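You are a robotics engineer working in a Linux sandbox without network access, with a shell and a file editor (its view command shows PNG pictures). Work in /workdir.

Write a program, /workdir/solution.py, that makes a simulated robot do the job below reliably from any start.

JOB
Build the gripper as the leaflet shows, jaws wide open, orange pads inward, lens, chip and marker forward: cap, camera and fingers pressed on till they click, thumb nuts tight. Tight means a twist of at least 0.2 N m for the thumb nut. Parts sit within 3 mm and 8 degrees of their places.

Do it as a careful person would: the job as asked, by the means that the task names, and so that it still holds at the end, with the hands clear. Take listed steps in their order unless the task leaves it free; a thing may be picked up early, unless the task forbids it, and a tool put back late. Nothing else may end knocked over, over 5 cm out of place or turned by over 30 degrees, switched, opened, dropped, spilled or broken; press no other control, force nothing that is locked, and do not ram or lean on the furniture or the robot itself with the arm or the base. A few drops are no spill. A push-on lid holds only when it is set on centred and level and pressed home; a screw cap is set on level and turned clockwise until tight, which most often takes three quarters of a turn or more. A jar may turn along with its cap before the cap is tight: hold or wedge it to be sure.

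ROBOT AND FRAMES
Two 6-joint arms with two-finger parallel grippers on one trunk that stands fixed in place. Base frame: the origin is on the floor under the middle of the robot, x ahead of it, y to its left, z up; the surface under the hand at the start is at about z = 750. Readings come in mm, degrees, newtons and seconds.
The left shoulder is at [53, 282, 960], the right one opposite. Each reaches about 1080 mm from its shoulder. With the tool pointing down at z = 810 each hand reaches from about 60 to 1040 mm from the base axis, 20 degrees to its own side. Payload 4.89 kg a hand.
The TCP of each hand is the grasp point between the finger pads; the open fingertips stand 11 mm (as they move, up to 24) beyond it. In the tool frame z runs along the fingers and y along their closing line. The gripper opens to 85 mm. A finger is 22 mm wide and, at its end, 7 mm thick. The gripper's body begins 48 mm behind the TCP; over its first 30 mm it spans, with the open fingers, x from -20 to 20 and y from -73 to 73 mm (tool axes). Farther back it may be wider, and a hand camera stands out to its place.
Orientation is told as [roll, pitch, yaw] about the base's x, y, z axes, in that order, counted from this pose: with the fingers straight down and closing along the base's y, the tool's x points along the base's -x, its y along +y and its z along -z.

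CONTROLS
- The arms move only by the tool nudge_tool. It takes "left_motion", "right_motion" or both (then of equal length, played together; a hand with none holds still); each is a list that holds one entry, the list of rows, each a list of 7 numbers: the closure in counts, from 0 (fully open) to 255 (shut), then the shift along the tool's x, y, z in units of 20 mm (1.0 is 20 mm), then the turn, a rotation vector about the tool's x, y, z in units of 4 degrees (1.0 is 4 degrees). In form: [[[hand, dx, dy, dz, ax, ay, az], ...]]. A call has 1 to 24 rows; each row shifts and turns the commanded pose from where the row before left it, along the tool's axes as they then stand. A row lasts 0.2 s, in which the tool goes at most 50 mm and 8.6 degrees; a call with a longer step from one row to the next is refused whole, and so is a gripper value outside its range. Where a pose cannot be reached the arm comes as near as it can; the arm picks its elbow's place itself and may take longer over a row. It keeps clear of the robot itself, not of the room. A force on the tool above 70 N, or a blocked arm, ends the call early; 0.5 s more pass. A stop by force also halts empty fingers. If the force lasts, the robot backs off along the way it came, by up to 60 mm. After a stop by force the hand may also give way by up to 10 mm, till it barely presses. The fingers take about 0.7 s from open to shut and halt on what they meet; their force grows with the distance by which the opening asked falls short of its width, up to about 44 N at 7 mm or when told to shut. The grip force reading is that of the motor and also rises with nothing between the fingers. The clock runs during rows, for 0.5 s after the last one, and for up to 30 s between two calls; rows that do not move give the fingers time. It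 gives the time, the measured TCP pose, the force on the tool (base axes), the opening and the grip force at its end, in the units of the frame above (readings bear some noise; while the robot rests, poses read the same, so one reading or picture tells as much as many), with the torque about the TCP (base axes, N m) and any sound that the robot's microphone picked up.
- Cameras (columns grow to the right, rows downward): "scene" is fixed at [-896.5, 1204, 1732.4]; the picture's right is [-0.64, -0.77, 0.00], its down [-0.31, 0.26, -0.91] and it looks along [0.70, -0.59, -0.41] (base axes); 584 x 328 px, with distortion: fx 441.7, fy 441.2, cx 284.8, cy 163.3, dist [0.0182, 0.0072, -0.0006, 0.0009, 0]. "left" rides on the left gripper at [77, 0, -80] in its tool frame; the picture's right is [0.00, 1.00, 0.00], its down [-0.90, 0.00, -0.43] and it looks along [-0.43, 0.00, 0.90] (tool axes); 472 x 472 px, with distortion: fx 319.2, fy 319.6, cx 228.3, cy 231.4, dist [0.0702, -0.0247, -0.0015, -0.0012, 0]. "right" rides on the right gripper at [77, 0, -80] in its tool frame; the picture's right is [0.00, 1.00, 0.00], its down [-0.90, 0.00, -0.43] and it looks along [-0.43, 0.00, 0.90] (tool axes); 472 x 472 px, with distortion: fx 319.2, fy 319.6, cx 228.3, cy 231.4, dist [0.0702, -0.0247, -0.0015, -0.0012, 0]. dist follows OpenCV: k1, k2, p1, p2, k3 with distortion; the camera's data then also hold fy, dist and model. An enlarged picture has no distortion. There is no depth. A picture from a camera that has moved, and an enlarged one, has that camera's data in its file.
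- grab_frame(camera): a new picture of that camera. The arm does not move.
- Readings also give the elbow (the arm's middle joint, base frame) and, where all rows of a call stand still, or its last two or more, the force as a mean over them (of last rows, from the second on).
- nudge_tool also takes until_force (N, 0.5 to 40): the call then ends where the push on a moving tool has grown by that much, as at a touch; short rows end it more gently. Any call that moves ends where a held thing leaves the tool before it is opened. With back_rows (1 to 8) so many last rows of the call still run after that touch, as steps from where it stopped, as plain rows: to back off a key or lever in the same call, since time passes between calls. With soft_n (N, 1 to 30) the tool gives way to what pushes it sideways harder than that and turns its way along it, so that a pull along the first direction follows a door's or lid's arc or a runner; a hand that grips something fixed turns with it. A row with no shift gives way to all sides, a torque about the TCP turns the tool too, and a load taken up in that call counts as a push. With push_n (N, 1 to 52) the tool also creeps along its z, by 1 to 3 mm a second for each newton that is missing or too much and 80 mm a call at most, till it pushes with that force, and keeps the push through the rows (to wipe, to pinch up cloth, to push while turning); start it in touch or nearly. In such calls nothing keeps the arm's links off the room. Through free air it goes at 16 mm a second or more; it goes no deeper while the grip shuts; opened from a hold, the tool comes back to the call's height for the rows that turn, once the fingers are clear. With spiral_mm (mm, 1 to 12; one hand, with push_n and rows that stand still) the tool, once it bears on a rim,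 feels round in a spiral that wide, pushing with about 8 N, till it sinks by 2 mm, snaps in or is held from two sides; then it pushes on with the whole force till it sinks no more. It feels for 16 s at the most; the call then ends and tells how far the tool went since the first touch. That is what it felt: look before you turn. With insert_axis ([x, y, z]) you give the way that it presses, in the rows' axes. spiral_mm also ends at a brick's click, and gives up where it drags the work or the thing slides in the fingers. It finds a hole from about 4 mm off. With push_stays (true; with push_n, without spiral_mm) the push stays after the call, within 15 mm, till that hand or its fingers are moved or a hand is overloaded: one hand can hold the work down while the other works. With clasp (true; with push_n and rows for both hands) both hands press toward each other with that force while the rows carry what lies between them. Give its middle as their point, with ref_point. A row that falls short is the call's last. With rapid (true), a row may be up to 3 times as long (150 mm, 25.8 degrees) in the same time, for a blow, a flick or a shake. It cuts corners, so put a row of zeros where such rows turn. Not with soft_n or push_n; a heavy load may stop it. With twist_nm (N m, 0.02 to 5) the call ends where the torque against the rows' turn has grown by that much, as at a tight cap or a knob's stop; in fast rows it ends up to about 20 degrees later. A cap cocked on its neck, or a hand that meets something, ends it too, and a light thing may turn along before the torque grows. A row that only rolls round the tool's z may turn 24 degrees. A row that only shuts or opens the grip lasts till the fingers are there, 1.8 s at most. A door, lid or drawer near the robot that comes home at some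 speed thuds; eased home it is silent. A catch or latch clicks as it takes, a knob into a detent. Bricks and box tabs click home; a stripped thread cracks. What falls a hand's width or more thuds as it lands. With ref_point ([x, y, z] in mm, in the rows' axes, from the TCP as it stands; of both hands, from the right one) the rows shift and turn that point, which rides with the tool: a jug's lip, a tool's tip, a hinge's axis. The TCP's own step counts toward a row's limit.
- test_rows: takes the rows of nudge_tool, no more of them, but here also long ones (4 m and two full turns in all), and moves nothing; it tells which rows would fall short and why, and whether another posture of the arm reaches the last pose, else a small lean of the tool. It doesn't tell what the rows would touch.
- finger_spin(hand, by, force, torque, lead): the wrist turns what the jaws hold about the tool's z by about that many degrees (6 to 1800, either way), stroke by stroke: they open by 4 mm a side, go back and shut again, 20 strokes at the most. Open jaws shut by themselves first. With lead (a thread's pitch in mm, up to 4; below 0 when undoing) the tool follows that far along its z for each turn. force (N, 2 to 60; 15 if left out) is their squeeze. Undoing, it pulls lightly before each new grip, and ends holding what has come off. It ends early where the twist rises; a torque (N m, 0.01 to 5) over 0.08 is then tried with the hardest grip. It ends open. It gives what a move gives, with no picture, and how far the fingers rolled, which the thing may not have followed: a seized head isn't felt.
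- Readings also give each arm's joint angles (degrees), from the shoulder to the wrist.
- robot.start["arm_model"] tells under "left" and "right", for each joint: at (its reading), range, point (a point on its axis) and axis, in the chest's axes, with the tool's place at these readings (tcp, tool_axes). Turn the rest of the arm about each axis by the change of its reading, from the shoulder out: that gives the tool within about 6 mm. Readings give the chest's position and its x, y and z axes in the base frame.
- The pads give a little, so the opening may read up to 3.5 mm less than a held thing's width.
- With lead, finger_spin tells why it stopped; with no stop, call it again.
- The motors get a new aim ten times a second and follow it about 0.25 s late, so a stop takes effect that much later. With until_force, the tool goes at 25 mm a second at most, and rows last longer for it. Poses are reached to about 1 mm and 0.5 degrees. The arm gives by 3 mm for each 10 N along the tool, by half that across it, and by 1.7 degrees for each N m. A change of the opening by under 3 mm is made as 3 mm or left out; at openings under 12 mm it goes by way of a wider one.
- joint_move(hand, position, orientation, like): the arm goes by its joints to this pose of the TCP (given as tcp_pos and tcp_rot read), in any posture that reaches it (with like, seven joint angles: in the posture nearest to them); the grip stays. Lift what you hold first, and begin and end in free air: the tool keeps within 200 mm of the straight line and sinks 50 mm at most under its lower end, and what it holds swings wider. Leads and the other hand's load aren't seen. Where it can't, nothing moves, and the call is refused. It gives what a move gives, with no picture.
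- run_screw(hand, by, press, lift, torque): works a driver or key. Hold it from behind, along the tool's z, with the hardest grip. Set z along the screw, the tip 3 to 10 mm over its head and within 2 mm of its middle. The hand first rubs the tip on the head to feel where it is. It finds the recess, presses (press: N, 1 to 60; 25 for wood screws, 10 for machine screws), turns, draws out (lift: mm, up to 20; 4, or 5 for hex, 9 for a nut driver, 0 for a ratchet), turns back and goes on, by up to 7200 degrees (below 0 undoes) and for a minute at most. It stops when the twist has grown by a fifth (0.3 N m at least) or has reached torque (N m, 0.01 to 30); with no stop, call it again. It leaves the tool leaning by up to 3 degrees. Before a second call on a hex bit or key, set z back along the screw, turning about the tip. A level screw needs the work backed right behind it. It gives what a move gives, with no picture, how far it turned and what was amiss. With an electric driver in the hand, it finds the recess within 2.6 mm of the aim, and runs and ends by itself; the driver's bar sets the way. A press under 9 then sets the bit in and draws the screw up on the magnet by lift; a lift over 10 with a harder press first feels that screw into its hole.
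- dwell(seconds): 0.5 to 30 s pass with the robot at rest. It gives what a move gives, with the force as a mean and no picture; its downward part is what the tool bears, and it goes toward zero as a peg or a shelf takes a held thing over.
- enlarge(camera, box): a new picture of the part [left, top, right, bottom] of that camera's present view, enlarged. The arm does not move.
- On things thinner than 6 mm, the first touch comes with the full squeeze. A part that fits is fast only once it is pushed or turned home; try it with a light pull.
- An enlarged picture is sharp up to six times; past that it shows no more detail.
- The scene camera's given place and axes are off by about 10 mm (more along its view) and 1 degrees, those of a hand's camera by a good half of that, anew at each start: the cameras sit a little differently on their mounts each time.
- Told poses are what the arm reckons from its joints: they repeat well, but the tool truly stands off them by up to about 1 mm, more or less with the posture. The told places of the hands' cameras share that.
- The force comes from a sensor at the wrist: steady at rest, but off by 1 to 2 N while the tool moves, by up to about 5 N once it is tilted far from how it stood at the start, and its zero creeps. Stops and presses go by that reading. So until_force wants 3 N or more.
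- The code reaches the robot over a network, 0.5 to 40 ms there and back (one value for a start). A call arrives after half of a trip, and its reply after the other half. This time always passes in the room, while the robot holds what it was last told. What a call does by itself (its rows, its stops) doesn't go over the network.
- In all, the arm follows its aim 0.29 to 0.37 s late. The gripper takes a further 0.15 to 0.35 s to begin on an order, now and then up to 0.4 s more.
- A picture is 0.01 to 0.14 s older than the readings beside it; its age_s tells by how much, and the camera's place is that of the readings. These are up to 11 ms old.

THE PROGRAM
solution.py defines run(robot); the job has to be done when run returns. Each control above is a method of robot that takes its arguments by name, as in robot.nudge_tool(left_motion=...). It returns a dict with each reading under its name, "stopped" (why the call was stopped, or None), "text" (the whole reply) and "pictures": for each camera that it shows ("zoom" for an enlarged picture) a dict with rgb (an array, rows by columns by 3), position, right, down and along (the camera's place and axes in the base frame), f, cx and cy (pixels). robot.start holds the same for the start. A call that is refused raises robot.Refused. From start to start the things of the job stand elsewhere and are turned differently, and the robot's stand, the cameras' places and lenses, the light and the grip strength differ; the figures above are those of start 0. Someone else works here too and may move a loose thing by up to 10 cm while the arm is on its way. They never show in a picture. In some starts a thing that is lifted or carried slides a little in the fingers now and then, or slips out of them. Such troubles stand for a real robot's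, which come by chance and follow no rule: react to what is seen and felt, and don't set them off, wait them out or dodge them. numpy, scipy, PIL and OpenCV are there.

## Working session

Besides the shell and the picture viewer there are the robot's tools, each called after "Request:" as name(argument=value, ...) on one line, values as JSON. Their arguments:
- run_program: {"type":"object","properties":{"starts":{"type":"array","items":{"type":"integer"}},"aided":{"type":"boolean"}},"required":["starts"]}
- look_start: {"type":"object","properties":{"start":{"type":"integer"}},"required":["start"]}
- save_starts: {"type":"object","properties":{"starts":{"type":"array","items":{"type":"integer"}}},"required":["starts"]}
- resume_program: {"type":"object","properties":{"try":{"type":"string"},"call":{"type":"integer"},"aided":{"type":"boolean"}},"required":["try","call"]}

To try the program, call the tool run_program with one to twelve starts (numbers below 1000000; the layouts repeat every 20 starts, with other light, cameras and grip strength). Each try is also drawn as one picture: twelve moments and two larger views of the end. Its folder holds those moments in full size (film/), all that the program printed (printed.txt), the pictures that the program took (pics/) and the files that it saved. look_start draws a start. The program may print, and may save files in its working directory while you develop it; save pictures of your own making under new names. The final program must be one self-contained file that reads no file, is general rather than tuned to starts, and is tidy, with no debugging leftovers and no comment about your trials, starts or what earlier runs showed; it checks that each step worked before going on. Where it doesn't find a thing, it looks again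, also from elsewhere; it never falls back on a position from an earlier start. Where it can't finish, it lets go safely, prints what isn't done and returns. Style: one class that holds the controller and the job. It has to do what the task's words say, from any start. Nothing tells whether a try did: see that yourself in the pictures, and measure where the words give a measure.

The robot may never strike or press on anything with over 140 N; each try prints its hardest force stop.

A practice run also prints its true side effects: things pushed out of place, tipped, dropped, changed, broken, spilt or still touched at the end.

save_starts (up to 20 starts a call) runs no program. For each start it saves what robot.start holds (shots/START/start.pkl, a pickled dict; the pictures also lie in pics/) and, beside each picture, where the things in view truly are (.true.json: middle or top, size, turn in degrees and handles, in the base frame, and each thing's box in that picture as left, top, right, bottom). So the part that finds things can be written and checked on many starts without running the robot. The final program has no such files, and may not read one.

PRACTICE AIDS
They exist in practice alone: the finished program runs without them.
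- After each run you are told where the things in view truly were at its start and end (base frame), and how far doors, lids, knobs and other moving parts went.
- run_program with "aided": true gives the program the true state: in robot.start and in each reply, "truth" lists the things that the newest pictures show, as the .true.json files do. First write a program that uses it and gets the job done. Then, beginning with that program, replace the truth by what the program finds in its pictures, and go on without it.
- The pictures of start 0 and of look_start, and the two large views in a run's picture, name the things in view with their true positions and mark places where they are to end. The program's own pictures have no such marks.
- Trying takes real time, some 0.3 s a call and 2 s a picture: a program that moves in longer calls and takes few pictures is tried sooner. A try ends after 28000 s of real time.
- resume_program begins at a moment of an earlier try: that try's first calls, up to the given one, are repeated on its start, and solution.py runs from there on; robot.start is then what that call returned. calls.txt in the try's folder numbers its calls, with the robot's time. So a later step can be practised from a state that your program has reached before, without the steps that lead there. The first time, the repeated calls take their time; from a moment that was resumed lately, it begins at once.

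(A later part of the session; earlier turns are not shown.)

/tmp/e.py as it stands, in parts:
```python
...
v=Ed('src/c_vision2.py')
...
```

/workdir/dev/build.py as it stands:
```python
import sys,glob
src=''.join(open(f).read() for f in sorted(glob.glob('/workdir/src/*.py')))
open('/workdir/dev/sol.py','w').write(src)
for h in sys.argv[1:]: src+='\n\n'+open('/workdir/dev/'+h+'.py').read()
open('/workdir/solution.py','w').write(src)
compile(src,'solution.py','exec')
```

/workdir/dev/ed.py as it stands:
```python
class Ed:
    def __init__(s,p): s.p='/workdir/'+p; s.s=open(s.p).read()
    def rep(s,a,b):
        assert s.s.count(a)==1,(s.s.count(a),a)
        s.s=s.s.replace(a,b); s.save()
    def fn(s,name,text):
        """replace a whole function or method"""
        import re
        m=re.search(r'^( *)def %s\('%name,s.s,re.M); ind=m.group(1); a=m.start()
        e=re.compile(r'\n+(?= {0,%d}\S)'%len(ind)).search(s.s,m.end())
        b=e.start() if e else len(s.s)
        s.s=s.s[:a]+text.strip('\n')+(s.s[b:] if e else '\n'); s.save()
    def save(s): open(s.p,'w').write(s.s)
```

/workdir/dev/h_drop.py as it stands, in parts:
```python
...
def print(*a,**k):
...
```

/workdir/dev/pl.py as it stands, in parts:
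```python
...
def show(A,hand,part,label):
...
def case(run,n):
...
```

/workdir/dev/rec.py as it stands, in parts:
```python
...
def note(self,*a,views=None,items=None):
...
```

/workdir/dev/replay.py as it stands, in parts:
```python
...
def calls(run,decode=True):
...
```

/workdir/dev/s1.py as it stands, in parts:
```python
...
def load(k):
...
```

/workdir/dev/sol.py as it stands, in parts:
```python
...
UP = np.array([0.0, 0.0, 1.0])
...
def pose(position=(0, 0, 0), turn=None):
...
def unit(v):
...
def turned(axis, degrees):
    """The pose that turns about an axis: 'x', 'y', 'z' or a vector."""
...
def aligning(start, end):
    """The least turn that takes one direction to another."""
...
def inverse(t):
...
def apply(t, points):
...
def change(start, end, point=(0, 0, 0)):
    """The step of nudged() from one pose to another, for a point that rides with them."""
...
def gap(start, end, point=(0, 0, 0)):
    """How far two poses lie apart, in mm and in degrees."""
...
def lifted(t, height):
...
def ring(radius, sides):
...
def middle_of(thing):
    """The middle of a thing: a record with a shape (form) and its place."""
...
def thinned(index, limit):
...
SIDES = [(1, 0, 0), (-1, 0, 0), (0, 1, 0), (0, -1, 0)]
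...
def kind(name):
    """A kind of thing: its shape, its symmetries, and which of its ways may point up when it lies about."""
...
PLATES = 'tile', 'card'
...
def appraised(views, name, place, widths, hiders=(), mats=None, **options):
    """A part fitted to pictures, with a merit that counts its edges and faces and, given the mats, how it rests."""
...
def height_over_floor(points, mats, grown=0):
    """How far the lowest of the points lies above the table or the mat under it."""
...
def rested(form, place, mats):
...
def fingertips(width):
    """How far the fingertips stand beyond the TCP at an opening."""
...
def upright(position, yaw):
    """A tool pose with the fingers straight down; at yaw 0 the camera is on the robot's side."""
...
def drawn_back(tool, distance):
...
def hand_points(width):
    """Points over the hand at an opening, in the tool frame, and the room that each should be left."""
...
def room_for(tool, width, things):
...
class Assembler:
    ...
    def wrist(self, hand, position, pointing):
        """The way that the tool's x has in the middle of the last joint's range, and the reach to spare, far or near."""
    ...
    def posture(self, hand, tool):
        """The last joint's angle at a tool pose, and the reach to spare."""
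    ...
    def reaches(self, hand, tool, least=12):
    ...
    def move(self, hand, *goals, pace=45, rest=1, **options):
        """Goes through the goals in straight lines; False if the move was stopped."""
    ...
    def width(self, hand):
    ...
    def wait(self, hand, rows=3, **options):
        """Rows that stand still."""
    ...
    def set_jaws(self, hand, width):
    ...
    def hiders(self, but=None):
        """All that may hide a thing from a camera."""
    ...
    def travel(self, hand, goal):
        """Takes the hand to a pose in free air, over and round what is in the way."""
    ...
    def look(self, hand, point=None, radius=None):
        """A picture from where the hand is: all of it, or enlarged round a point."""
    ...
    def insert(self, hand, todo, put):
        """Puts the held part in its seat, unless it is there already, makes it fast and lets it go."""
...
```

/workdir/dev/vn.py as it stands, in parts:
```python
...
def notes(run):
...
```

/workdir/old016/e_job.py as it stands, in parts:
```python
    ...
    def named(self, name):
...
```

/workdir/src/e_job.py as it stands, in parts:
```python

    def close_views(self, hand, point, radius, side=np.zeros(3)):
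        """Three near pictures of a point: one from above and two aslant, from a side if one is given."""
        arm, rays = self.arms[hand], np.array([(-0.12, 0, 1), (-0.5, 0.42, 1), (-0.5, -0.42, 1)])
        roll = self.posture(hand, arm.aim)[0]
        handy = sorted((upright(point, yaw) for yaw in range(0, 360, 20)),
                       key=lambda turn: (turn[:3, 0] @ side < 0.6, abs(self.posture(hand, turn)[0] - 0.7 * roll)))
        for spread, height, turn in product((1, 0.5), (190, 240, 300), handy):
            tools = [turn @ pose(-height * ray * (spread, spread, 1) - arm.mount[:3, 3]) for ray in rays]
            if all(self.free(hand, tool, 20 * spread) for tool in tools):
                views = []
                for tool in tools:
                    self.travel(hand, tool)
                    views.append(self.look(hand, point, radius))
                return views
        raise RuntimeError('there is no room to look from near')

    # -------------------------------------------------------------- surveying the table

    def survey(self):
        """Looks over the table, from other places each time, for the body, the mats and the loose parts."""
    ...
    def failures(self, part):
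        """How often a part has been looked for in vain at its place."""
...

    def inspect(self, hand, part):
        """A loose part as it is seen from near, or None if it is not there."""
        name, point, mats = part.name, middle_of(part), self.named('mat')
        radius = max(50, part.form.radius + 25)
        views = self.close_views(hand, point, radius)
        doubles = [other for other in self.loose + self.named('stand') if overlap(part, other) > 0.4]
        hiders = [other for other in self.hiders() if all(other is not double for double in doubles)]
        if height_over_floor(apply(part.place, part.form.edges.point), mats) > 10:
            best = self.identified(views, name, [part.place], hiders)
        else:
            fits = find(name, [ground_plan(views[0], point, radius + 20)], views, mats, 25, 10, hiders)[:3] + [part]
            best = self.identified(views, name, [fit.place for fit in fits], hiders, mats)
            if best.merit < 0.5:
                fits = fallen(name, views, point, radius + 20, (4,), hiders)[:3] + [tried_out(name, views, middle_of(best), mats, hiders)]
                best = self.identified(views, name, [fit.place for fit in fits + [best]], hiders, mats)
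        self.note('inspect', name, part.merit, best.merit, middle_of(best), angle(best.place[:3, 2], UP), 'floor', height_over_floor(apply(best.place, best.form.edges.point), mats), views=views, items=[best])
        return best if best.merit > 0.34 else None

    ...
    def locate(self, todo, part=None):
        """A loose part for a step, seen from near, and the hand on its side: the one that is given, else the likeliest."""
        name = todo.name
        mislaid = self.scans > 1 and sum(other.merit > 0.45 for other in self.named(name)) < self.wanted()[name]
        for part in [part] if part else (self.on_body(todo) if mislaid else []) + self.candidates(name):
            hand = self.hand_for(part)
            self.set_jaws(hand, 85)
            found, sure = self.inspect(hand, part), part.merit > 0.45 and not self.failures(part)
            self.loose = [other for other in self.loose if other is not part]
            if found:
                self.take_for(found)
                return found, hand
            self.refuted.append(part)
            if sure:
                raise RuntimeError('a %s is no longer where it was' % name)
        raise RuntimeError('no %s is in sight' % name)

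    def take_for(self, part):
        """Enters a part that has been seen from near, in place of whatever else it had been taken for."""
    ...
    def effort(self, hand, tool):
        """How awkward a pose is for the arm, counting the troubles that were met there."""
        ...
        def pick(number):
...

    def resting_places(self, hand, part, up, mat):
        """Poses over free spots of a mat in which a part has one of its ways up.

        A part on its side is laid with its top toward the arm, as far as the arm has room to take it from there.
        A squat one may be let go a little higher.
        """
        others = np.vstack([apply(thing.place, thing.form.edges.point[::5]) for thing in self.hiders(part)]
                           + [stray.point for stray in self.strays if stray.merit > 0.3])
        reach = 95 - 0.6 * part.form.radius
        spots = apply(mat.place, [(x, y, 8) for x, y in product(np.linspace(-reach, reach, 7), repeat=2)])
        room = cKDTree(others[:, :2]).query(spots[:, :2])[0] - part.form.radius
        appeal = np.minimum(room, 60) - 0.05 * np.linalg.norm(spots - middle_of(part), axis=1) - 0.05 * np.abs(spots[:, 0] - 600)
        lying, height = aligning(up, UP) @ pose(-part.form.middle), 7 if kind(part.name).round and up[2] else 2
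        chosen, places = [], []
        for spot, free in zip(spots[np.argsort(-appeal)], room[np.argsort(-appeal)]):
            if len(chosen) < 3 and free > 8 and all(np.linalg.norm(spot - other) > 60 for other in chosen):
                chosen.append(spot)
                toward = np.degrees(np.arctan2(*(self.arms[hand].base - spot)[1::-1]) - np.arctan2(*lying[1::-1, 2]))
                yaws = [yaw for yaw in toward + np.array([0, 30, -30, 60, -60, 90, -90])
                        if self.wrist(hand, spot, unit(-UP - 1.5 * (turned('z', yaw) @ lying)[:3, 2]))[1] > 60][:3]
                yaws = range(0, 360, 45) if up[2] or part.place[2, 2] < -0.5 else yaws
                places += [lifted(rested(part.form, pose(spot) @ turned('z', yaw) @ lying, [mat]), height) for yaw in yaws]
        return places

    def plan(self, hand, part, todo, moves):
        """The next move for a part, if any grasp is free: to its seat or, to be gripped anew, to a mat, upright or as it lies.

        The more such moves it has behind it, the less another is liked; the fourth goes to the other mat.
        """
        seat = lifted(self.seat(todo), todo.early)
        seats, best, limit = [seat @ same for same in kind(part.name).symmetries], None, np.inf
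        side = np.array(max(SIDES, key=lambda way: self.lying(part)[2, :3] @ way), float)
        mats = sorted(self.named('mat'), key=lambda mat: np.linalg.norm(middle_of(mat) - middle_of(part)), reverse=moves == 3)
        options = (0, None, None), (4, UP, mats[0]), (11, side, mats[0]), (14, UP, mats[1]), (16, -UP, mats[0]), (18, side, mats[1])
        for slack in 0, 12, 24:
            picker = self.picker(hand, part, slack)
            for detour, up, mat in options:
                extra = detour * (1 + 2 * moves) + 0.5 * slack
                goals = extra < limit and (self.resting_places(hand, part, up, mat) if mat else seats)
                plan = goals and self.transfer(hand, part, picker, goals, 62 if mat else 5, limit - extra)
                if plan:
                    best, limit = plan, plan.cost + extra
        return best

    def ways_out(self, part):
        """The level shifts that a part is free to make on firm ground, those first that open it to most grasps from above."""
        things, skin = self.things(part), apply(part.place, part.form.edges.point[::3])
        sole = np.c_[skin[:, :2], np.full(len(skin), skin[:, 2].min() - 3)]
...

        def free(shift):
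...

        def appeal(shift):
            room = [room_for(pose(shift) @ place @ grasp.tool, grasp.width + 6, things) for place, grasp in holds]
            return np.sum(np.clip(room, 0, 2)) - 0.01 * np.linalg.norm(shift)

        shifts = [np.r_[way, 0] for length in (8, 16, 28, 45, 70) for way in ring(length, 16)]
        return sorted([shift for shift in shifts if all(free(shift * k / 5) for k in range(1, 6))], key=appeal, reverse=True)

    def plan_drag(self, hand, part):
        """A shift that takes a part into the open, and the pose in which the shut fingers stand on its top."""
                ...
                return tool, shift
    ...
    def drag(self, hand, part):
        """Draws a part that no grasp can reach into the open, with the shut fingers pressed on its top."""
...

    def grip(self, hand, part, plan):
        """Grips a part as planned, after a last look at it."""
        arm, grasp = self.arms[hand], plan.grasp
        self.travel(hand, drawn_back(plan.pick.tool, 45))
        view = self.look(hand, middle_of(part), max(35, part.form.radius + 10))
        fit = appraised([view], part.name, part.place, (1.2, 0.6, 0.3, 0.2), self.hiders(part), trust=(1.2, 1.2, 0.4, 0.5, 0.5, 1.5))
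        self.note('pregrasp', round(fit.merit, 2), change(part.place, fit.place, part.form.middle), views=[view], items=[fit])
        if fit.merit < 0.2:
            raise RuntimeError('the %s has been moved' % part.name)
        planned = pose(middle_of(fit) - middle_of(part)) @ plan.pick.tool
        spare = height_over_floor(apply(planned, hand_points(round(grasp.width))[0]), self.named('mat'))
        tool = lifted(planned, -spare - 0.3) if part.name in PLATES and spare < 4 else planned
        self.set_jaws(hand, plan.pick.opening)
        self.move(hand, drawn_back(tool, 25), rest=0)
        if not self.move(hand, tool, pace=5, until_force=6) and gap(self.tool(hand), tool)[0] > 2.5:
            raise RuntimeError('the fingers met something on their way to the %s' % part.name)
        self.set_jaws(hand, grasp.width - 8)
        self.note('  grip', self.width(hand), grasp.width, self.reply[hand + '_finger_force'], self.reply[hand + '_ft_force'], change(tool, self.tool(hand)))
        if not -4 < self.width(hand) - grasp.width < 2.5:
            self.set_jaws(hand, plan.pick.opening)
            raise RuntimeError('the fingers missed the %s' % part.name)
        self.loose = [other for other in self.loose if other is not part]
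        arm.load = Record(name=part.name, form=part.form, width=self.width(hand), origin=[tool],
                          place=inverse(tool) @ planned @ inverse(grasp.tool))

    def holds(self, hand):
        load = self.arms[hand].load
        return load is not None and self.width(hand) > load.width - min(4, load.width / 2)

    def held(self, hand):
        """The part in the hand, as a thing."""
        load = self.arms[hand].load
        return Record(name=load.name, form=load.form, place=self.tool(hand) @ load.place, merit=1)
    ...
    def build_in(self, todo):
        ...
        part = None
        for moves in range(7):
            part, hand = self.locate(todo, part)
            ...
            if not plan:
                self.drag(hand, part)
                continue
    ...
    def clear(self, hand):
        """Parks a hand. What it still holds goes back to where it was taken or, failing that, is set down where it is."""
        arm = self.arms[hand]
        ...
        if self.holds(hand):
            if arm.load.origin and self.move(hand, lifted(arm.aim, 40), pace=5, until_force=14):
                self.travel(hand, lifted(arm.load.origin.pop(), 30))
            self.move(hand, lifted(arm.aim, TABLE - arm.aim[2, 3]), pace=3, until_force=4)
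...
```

View /workdir/pics/a.png

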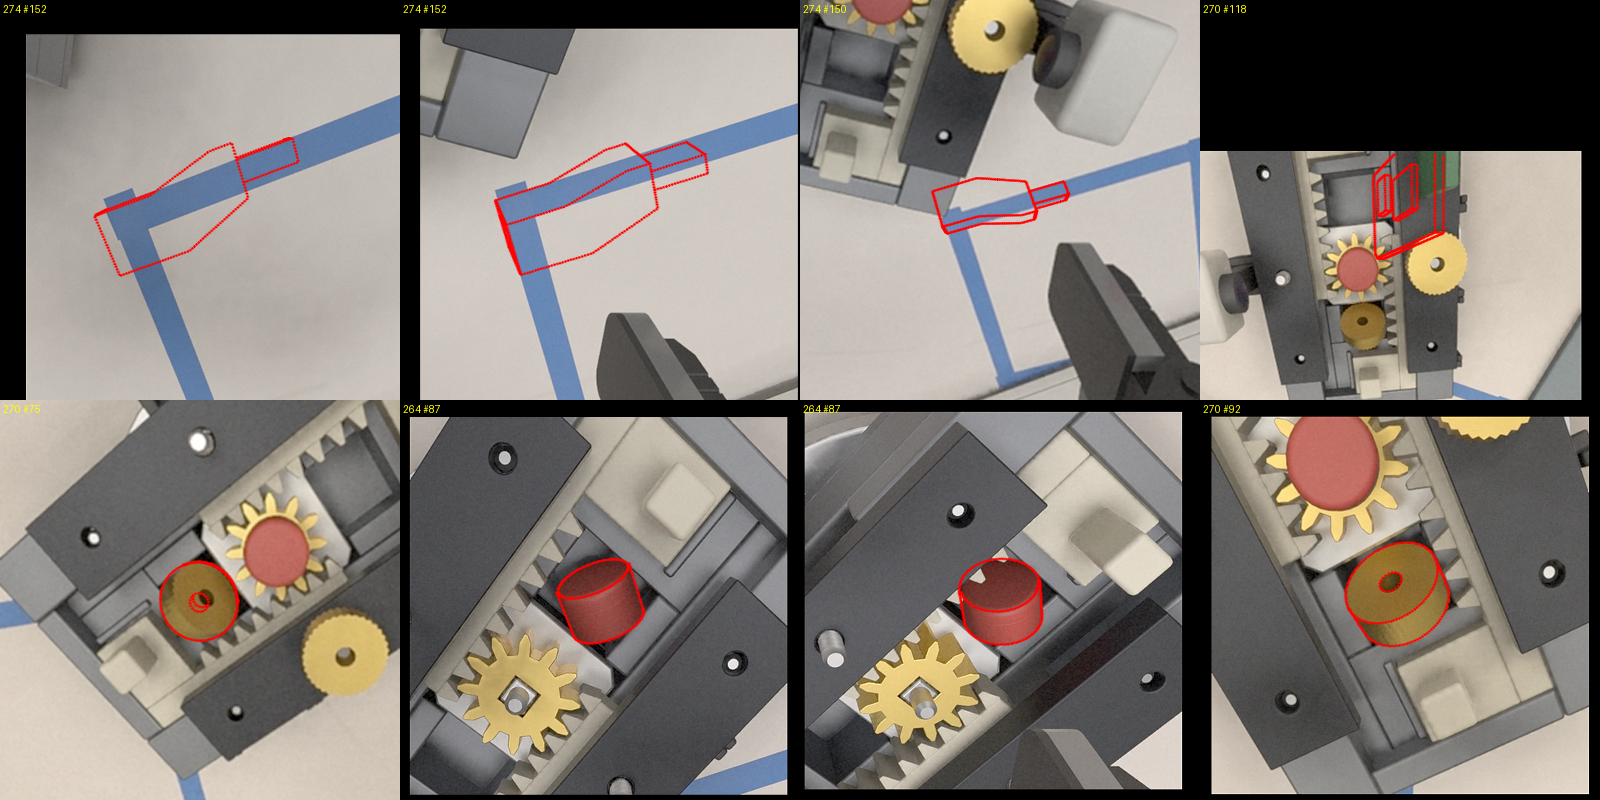

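```bash
cd /workdir; grep -E "TESTDROP left finger|stock" runs/020_start274/log.txt | tail -7 | cut -c1-200; awk '/===== right fingertip/{f=1} f' runs/020_start279/log.txt | grep -E "inspect|plan" | head -14 | cut -c1-120; cat > /tmp/t2.py <<'EOF'
import sys; sys.path.insert(0,'/workdir/dev')
from vn import *
g=notes('020_start274'); N=g(127)
sm([gam(v.rgb,.7).astype(np.uint8) for v in N.views+g(150).views],'pics/a.png',6,330,['']*6)
EOF
python3 /tmp/t2.py
```

```text
892/1501 stock fin59 tip65 tip59 | [(335, -49, 0.3) (335, 33, 0.35)] 
1032/1842 stock tip59 tip54 | [(469, -422, 0.32)] 
1111/2005 stock tip53 tip51 | [(332, -197, 0.38)] 
1191/2141 stock tip58 tip56 | [(333, -228, 0.41)] 
1252/2267 stock tip56 tip52 | [] 
TESTDROP left fingertip [435.45 -90.65 911.57]
1303/2343 stock tip47 | [] 
1132/1985 inspect tip 0.56 0.56 [ 705.72 -119.99  759.99] 88.90 floor -0.46 #174
1146/2029 inspect tip 0.56 0.59 [ 705.09 -118.71  760.01] 89.75 floor -0.16 #175
1160/2081 inspect tip 0.59 0.58 [ 706.15 -116.06  760.08] 89.63 floor -0.09 #176
1174/2131 inspect tip 0.58 0.54 [ 706.2  -115.08  759.37] 89.54 floor -1.12 #177
1188/2172 inspect tip 0.54 0.55 [ 706.16 -115.36  760.53] 89.14 floor 0.19 #178
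1202/2208 inspect tip 0.55 0.56 [ 707.26 -113.26  760.33] 89.48 floor 0.12 #179
1216/2249 inspect tip 0.56 0.54 [ 732.28 -101.79  765.86] 179.24 floor -0.31 #180
1216/2249 plan right False cost 0.00 0.32 0.32 tilt 22.50 22.50 w 22.80 33.80 
1273/2335 inspect tip 0.50 0.55 [ 594.73 -259.24  774.04] 179.52 floor -0.02 #183
1273/2335 plan right False cost 0.00 0.00 0.00 tilt 0.00 0.00 w 22.80 33.80 
1294/2365 inspect tip 1 0.52 [ 648.9  -313.3   774.42] 179.93 floor 0.40 #186
1294/2365 plan right False cost 1.24 1.27 1.27 tilt 45.00 45.00 w 22.80 33.80 
1315/2398 inspect tip 1 0.54 [ 649.32 -313.42  768.08] 91.56 floor -0.42 #189
1315/2398 plan right False cost 1.24 0.56 2.25 tilt 30.00 60.00 w 22.80 33.80 
```

View /workdir/pics/a.png

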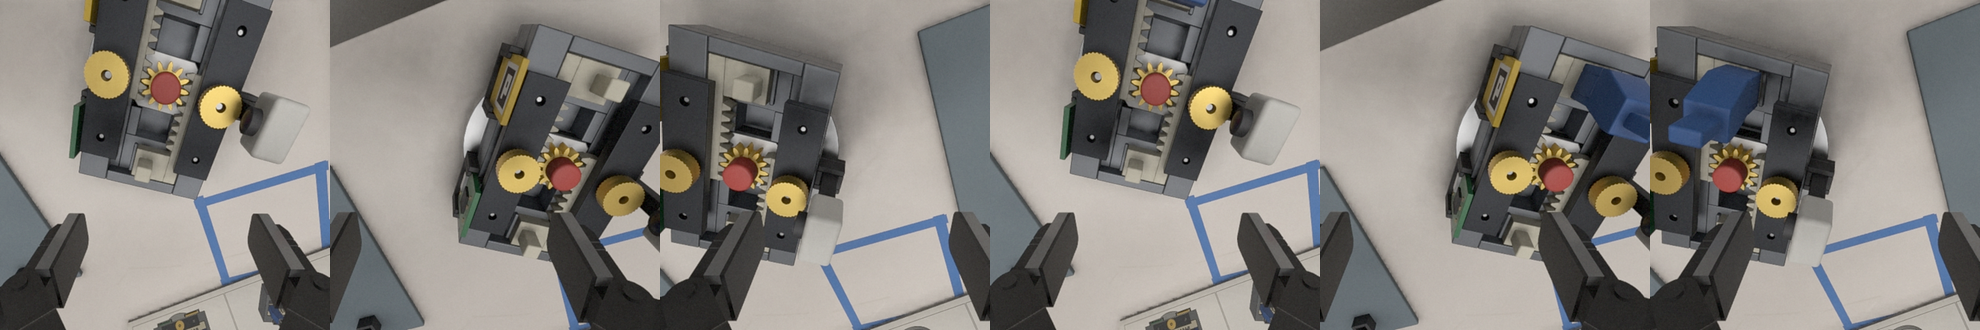

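```bash
cd /workdir; grep -E "TESTDROP left finger " runs/020_start274/log.txt; awk '/===== right fingertip/{f=1} f' runs/020_start279/log.txt | grep -E " touch| press \[| drag " | head -18 | cut -c1-150; grep -n -i "heard\|thud" runs/020_start274/calls.txt | tail -5 | cut -c1-200; cd dev; python3 - <<'EOF'
from tools import *
C=calls(glob.glob('/workdir/runs/020_start274')[0],False)
for i,c in enumerate(C):
    if isinstance(c[2],dict) and c[2].get('heard'): print(i,c[2]['heard'],end='; ')
EOF
```

```text
TESTDROP left finger [ 437.28 -102.22  879.44]
1136/2015   touch [ 0.06 0.12 -1.1 -0.1  0.17 0. ] [-1.40 1.30 1.20] shift [ 31.82 -31.82   0.  ] 
1137/2016   press [ 0.06 0.12 -1.3 -0.05 0.09 0. ] [-2.30 0.70 4.40] 
1138/2020   drag [ 31.6 -31.4 -3.4 -0.  0.  0. ] None [-1.40 1.10 0.20] 
1150/2068   touch [ 0.09 0.39 -0.98 0.09 0.05 -0.1 ] [-1.60 1.00 0.30] shift [ 31.82 -31.82   0.  ] 
1151/2069   press [ 0.09 0.39 -1.18 0.09 0.05 -0.1 ] [-2.40 0.40 4.20] 
1152/2072   drag [ 32.3 -31.8  -4.  -0.05  0.09  0. ] None [-1.50 1.30 -0.10] 
1164/2118   touch [-0.19 -0.31 -0.99 -0.22 -0.01 -0.2 ] [-0.90 1.30 0.70] shift [45.  0.  0.] 
1165/2120   press [-0.19 -0.31 -1.19 -0.17 -0.1 -0.2 ] [-2.40 0.80 4.30] 
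1166/2123   drag [45.8 0.2 -3.9 0. -0. -0. ] None [-1.40 1.00 0.20] 
1178/2159   touch [ 0.27 -0.14 -0.09 0.19 -0.12 0. ] [-1.40 1.60 1.40] shift [ 31.82 -31.82   0.  ] 
1179/2160   press [ 0.27 -0.14 -0.19 0.19 -0.12 0. ] [-2.00 1.30 4.30] 
1180/2164   drag [ 32.4 -31.2 -3.5  0.  -0.  0. ] None [-1.30 1.70 0.10] 
1192/2196   touch [ 0.48 -0.26 -1.8  0.09 0.05 0. ] [-1.20 1.70 1.30] shift [ 31.82 -31.82   0.  ] 
1193/2196   press [ 0.48 -0.26 -1.9  0.09 0.05 0. ] [-1.70 1.10 4.70] 
1194/2200   drag [ 31.6 -30.8  -3.2  -0.05  0.09  0. ] None [-1.20 1.40 0.60] 
1206/2235   touch [-0.03 0.39 -1.37 -0.19 -0.12 0. ] [-0.90 1.50 1.40] shift [45.  0.  0.] 
1207/2236   press [ 0.07 0.49 -1.57 -0.1 -0.17 0. ] [-1.60 0.90 4.40] 
1208/2239   drag [44.4 0. -3.2 0. -0.  0. ] None [-1.00 1.00 0.40] 
377 snap; 600 snap; 857 thud; 940 snap; 
```

```bash
cd /workdir; cat > /tmp/e6.py <<'EOF'
import sys; sys.path.insert(0,'/workdir/dev')
from ed import Ed
J=Ed('src/e_job.py')
J.fn('close_views','''
    def close_views(self, hand, point, radius, side=np.zeros(3)):
        """Three near pictures round a point: one from above and two aslant, from a side if one is given."""
        arm, roll = self.arms[hand], self.posture(hand, self.arms[hand].aim)[0]
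        stations = ((0.12, 0), 10 * (radius > 70)), ((0.5, -0.42), 0), ((0.5, 0.42), 0)
        heights = sorted((190, 240, 300), key=lambda height: abs(height - 2.3 * radius))
        handy = sorted((upright(point, yaw) for yaw in range(0, 360, 20)),
                       key=lambda turn: (turn[:3, 0] @ side < 0.6, abs(self.posture(hand, turn)[0] - 0.7 * roll)))
        for spread, height, turn in product((1, 0.5), heights, handy):
            tools = [turn @ pose(height * np.r_[np.multiply(aside, spread), -1]) @ turned('y', lean) @ pose(-arm.mount[:3, 3])
                     for aside, lean in stations]
            if all(self.free(hand, tool, 20 * spread) for tool in tools):
                views = []
                for tool in tools:
                    self.travel(hand, tool)
                    views.append(self.look(hand, point, radius))
                return views
        raise RuntimeError('there is no room to look from near')
''')
J.rep('''            found, sure = self.inspect(hand, part), part.merit > 0.45 and not self.failures(part)
            self.loose = [other for other in self.loose if other is not part]
            if found:
                self.take_for(found)
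                return found, hand
            self.refuted.append(part)
''','''            sure = part.merit > 0.45 and not self.failures(part)
            self.refuted.append(part)
            found = self.inspect(hand, part)
            self.loose = [other for other in self.loose if other is not part]
            if found:
                self.refuted.pop()
                self.take_for(found)
                return found, hand
''')
J.fn('plan_drag','''
    def plan_shove(self, hand, part):
        """How the shut fingers take a part into the open: from behind it or, failing that, pressed on its top."""
        things, faces, middle, shifts = self.things(part), part.form.faces, middle_of(part), self.ways_out(part)
        skin = apply(part.place, faces.point)
        low = np.r_[middle[:2], skin[:, 2].min() + min(3, 0.4 * np.ptp(skin[:, 2]))]
        tops = skin[faces.normal @ part.place[2, :3] > 0.7]
        tops = tops[thinned(np.argsort(np.linalg.norm(tops - middle - 20 * UP, axis=1)), 12)]
        moves = [(low - unit(shift) * (np.max((middle - skin) @ unit(shift)) + 17), shift + 5 * unit(shift), 0) for shift in shifts[:16]]
        moves += [(top, shift, 3) for shift in shifts for top in tops]
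        for (point, shift, press), yaw in product(moves, range(0, 360, 30)):
            way = [upright(point + shift * k / 4 + fingertips(0) * UP, yaw) for k in range(5)]
            if self.effort(hand, way[0]) < 2 and all(self.reaches(hand, tool) and room_for(tool, 0, things) > 2.5 for tool in way):
                return way[0], shift, press
        self.refuted.append(part)
        raise RuntimeError('the %s cannot be reached' % part.name)
''')
J.fn('drag','''
    def shove(self, hand, part):
        """Moves a part that no grasp can reach into the open."""
        tool, shift, press = self.plan_shove(hand, part)
        self.shunned.append(tool)
        self.set_jaws(hand, 0)
        self.travel(hand, lifted(tool, 50))
        if self.move(hand, lifted(tool, 12), pace=5, until_force=4, rest=0):
            self.move(hand, lifted(tool, -press), pace=2, until_force=4)
        start = self.tool(hand)
        self.note('  touch', press, change(tool, start), self.reply[hand + '_ft_force'], 'shift', shift)
        self.move(hand, lifted(start, -press))
        self.move(hand, pose(shift - press * UP) @ start, pace=4, until_force=12)
        self.note('  drag', change(start, self.tool(hand)), self.reply['stopped'], self.reply[hand + '_ft_force'])
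        part.place = pose((self.tool(hand) - start)[:3, 3] * (0.9, 0.9, 0)) @ part.place
        self.move(hand, lifted(self.arms[hand].aim, 50), pace=15)
''')
J.rep("self.drag(hand, part)","self.shove(hand, part)")
J.rep('''        The more such moves it has behind it, the less another is liked; the fourth goes to the other mat.
''','''        The more such moves it has behind it, the less another is liked; the fourth goes to the other mat.
        A cover is set down aslant rather than on its edge, so that it falls flat.
''')
J.rep('''        side = np.array(max(SIDES, key=lambda way: self.lying(part)[2, :3] @ way), float)
''','''        side = unit(max(SIDES, key=lambda way: self.lying(part)[2, :3] @ way) + 0.65 * UP * (part.name == 'cover'))
''')
J.fn('grip','''
    def grip(self, hand, part, plan):
        """Grips a part as planned, after a last look at it. A plate that lies flat is taken right at the floor."""
        arm, grasp, mats = self.arms[hand], plan.grasp, self.named('mat')
        self.travel(hand, drawn_back(plan.pick.tool, 45))
        view = self.look(hand, middle_of(part), max(35, part.form.radius + 10))
        fit = appraised([view], part.name, part.place, (1.2, 0.6, 0.3, 0.2), self.hiders(part), trust=(1.2, 1.2, 0.4, 0.5, 0.5, 1.5))
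        self.note('pregrasp', round(fit.merit, 2), change(part.place, fit.place, part.form.middle), views=[view], items=[fit])
        if fit.merit < 0.2:
            raise RuntimeError('the %s has been moved' % part.name)
        planned = pose(middle_of(fit) - middle_of(part)) @ plan.pick.tool
        spare = height_over_floor(apply(planned, hand_points(round(grasp.width))[0]), mats)
        tool = lifted(planned, -spare - 0.3) if part.name in PLATES and spare < 4 else planned
        self.set_jaws(hand, plan.pick.opening)
        self.move(hand, drawn_back(tool, 25), rest=0)
        if not self.move(hand, tool, pace=5, until_force=6) and gap(self.tool(hand), tool)[0] > 2.5:
            raise RuntimeError('the fingers met something on their way to the %s' % part.name)
        self.set_jaws(hand, grasp.width - 8)
        if self.reply[hand + '_finger_force'] < 12:
            self.wait(hand, 5)
        self.note('  grip', self.width(hand), grasp.width, self.reply[hand + '_finger_force'], self.reply[hand + '_ft_force'], change(tool, self.tool(hand)))
        as_planned, perched = -4 < self.width(hand) - grasp.width < 2.5, self.perched(part)
        if not as_planned:
            self.set_jaws(hand, 0 if perched else plan.pick.opening)
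        if as_planned or perched and self.width(hand) > 3:
            spots = self.free_spots(part, min(mats, key=lambda mat: np.linalg.norm(middle_of(mat) - arm.base))) if perched else []
            self.loose = [other for other in self.loose if other is not part]
            arm.load = Record(name=part.name, form=part.form, place=inverse(tool) @ planned @ inverse(grasp.tool), width=self.width(hand),
                              refuge=[pose(spots[0] + part.form.radius * UP - middle_of(part)) @ tool if spots else tool])
        if not as_planned:
            raise RuntimeError('the fingers missed the %s' % part.name)
''')
J.rep('''        if height_over_floor(apply(part.place, part.form.edges.point), mats) > 10:
''','''        if self.perched(part):
''')
J.rep('''    def inspect(self, hand, part):''','''    def perched(self, part):
        """Whether a part lies on something else than the table or a mat."""
        return height_over_floor(apply(part.place, part.form.edges.point), self.named('mat')) > 10

    def inspect(self, hand, part):''')
J.fn('resting_places','''
    def free_spots(self, part, mat):
        """Up to three points on a mat that have room for a part."""
        others = np.vstack([apply(thing.place, thing.form.edges.point[::5]) for thing in self.hiders(part)]
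                           + [stray.point for stray in self.strays if stray.merit > 0.3])
        reach = 95 - 0.6 * part.form.radius
        spots = apply(mat.place, [(x, y, 8) for x, y in product(np.linspace(-reach, reach, 7), repeat=2)])
        room = cKDTree(others[:, :2]).query(spots[:, :2])[0] - part.form.radius
        appeal = np.minimum(room, 60) - 0.05 * np.linalg.norm(spots - middle_of(part), axis=1) - 0.05 * np.abs(spots[:, 0] - 600)
        chosen = []
        for k in np.argsort(-appeal):
            if room[k] > 8 and all(np.linalg.norm(spots[k] - other) > 60 for other in chosen):
                chosen.append(spots[k])
        return chosen[:3]

    def resting_places(self, hand, part, up, mat):
        """Poses over free spots of a mat in which a part has one of its ways up.

        A part on its side is laid with its top toward the arm, as far as the arm has room to take it from there.
        A squat one may be let go a little higher.
        """
        lying, height = aligning(up, UP) @ pose(-part.form.middle), 7 if kind(part.name).round and up[2] else 2
        places = []
        for spot in self.free_spots(part, mat):
            toward = np.degrees(np.arctan2(*(self.arms[hand].base - spot)[1::-1]) - np.arctan2(*lying[1::-1, 2]))
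            yaws = [yaw for yaw in toward + np.array([0, 30, -30, 60, -60, 90, -90])
                    if self.wrist(hand, spot, unit(-UP - 1.5 * (turned('z', yaw) @ lying)[:3, 2]))[1] > 60][:3]
            yaws = range(0, 360, 45) if up[2] or part.place[2, 2] < -0.5 else yaws
            places += [lifted(rested(part.form, pose(spot) @ turned('z', yaw) @ lying, [mat]), height) for yaw in yaws]
        return places
''')
J.rep("""What it still holds goes back to where it was taken or, failing that, is set down where it is.""","""What it still holds goes back to the table or, failing that, is set down where it is.""")
J.rep("if arm.load.origin and","if arm.load.refuge and")
J.rep("arm.load.origin.pop()","arm.load.refuge.pop()")
J.rep("for moves in range(7):","for moves in range(8):")
EOF
python3 /tmp/e6.py; python3 dev/build.py rec h_steps; cat > dev/pd.py <<'EOF'
from pl import *
for a in sys.argv[1:]:
    run,*ns=a.split(':')
    for n in ns:
        A,hand,part,label=case(run,int(n)); A.shunned=[]; B=inverse(A.built['body'].place); t0=time.time()
        tool,shift,press=A.plan_shove(hand,part)
        print(run,n,np.round(apply(B,middle_of(part))),'shift',np.round(B[:3,:3]@shift),press,'at',np.round(apply(B,tool[:3,3]-fingertips(0)*UP)),'%.0fs'%(time.time()-t0),end=' ')
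        part.place=pose(shift)@part.place; show(A,hand,part,label)
EOF
(timeout 280 python3 dev/pd.py 020_279:174 018_221:56 018_230:100 > /tmp/o1 2>&1 & (timeout 280 python3 dev/pl.py 020_266:56:65; timeout 280 python3 dev/pd.py  018_226:47 018_224:26) > /tmp/o2 2>&1; wait); cat /tmp/o1 /tmp/o2
```

```text
020_279 174 [-56.  95.  10.] shift [-13.  43.  -0.] 3 at [-68. 103.  20.] 42s right fingertip final False cost 0.0 0.0 0.8 tilts 0 0 w 22.8 33.8 3.9s
018_221 56 [-49.  -8.  52.] shift [-11.  -6.  -0.] 0 at [-19.   8.  49.] 10s pinion NONE 22.9s
018_230 100 [52. 87. 13.] shift [-15.  43.   0.] 3 at [49. 88. 19.] 38s camera final False cost 0.5 2.1 2.3 tilts 19 60 w 26 37 1.3s
020_266 56 [ -82. -199.   22.] [0.   1.   0.01] rear cover final False cost 1.2 0.0 0.7 tilts 0 33 w 9.8 20.8 6.1s
020_266 65 [ 25. 298.  22.] [-0.  1. -0.] rear cover final False cost 1.2 0.2 0.7 tilts 0 33 w 9.8 20.8 19.3s
018_226 47 [-28. -87.   5.] shift [-73.  15.   0.] 0 at [  47. -103.    2.] 47s rear cover final True cost 1.9 0.0 0.0 tilts 0 0 w 28 39 1.0s
018_224 26 [ 23. -12.  52.] shift [13. 10.  0.] 3 at [ 21. -16.  58.] 14s pinion final True cost 1.7 2.7 0.9 tilts 0 0 w 33.7 44.7 10.6s
```

```bash
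cd /workdir; cat > /tmp/e7.py <<'EOF'
import sys; sys.path.insert(0,'/workdir/dev')
from ed import Ed
J=Ed('src/e_job.py')
J.rep('''            return np.sum(np.clip(room, 0, 2)) - 0.01 * np.linalg.norm(shift)

        shifts = [np.r_[way, 0] for length in (8, 16, 28, 45, 70) for way in ring(length, 16)]
        return sorted([shift for shift in shifts if all(free(shift * k / 5) for k in range(1, 6))], key=appeal, reverse=True)
''','''            return np.sum(np.clip(room, 0, 2)) + 1 - 0.01 * np.linalg.norm(shift)

        shifts = [np.r_[way, 0] for length in (8, 16, 28, 45, 70) for way in ring(length, 16)]
        rated = [(appeal(shift), shift) for shift in shifts if all(free(shift * k / 5) for k in range(1, 6))]
        rated.sort(key=lambda pair: -pair[0])
        return [shift for score, shift in rated if score > 0.4 * rated[0][0]]
''')
J.rep('"""The level shifts that a part is free to make on firm ground, those first that open it to most grasps from above."""','"""The level shifts that a part is free to make on firm ground and that open it to most grasps from above."""')
J.rep("shift + 5 * unit(shift), 0) for shift in shifts[:16]]","shift + 5 * unit(shift), 0) for shift in shifts]")
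EOF
python3 /tmp/e7.py; python3 dev/build.py rec h_steps
cat > dev/id.py <<'EOF'
EOF
git -C /workdir status >/dev/null 2>&1; (timeout 280 python3 dev/pd.py 020_279:174  018_230:100 > /tmp/o1 2>&1 & (timeout 280 python3 dev/pd.py 018_221:56 ; timeout 100 python3 dev/p1.py 102 118) > /tmp/o2 2>&1; wait); cat /tmp/o1 /tmp/o2
```

```text
020_279 174 [-56.  95.  10.] shift [-13.  43.  -0.] 3 at [-68. 103.  20.] 41s right fingertip final False cost 0.0 0.0 0.8 tilts 0 0 w 22.8 33.8 2.8s
018_230 100 [52. 87. 13.] shift [-15.  43.   0.] 3 at [49. 88. 19.] 40s camera final False cost 0.5 2.1 2.3 tilts 19 60 w 26 37 1.9s
018_221 56 [-49.  -8.  52.] shift [8. 1. 0.] 3 at [-46. -11.  58.] 8s pinion final True cost 4.2 3.3 0.0 tilts 0 0 w 33.7 39.7 10.0s
102 48s  nut[0.2 0.5 0.3 t21/22 w26 4s] camera[0.2 0.6 2.3 t22/60 w34 2s] finger[1.8 0.1 0.0 t0/0 w22 2s][1.9 1.3 1.3 t44/45 w8 1s] finger[2.1 1.1 1.9 t37/54 w22 1s] tip[0.5 0.0 0.0 t0/0 w20 1s][1.1 0.9 1.7 t37/52 w20 1s]
118 29s  roller[2.0 2.1 1.5 t58/44 w15 2s] camera[0.0 0.9 1.3 t38/37 w34 1s] finger[4.1 0.6 2.3 t26/60 w8 0s]
```

```bash
cd /workdir && ls && wc -l src/*.py && ls runs | tail -20
```

```text
dev
old016
old018
pics
runs
shots
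solution.py
src
start0
   256 src/a_geom.py
   236 src/b_parts.py
   176 src/c_vision.py
   330 src/c_vision2.py
   291 src/d_robot.py
   769 src/e_job.py
  2058 total
018_start232
018_start234
018_start236
018_start239
019_start242
019_start243
019_start247
019_start250
019_start253
019_start255
019_start257
019_start258
020_start261
020_start263
020_start264
020_start265
020_start266
020_start270
020_start274
020_start279
```

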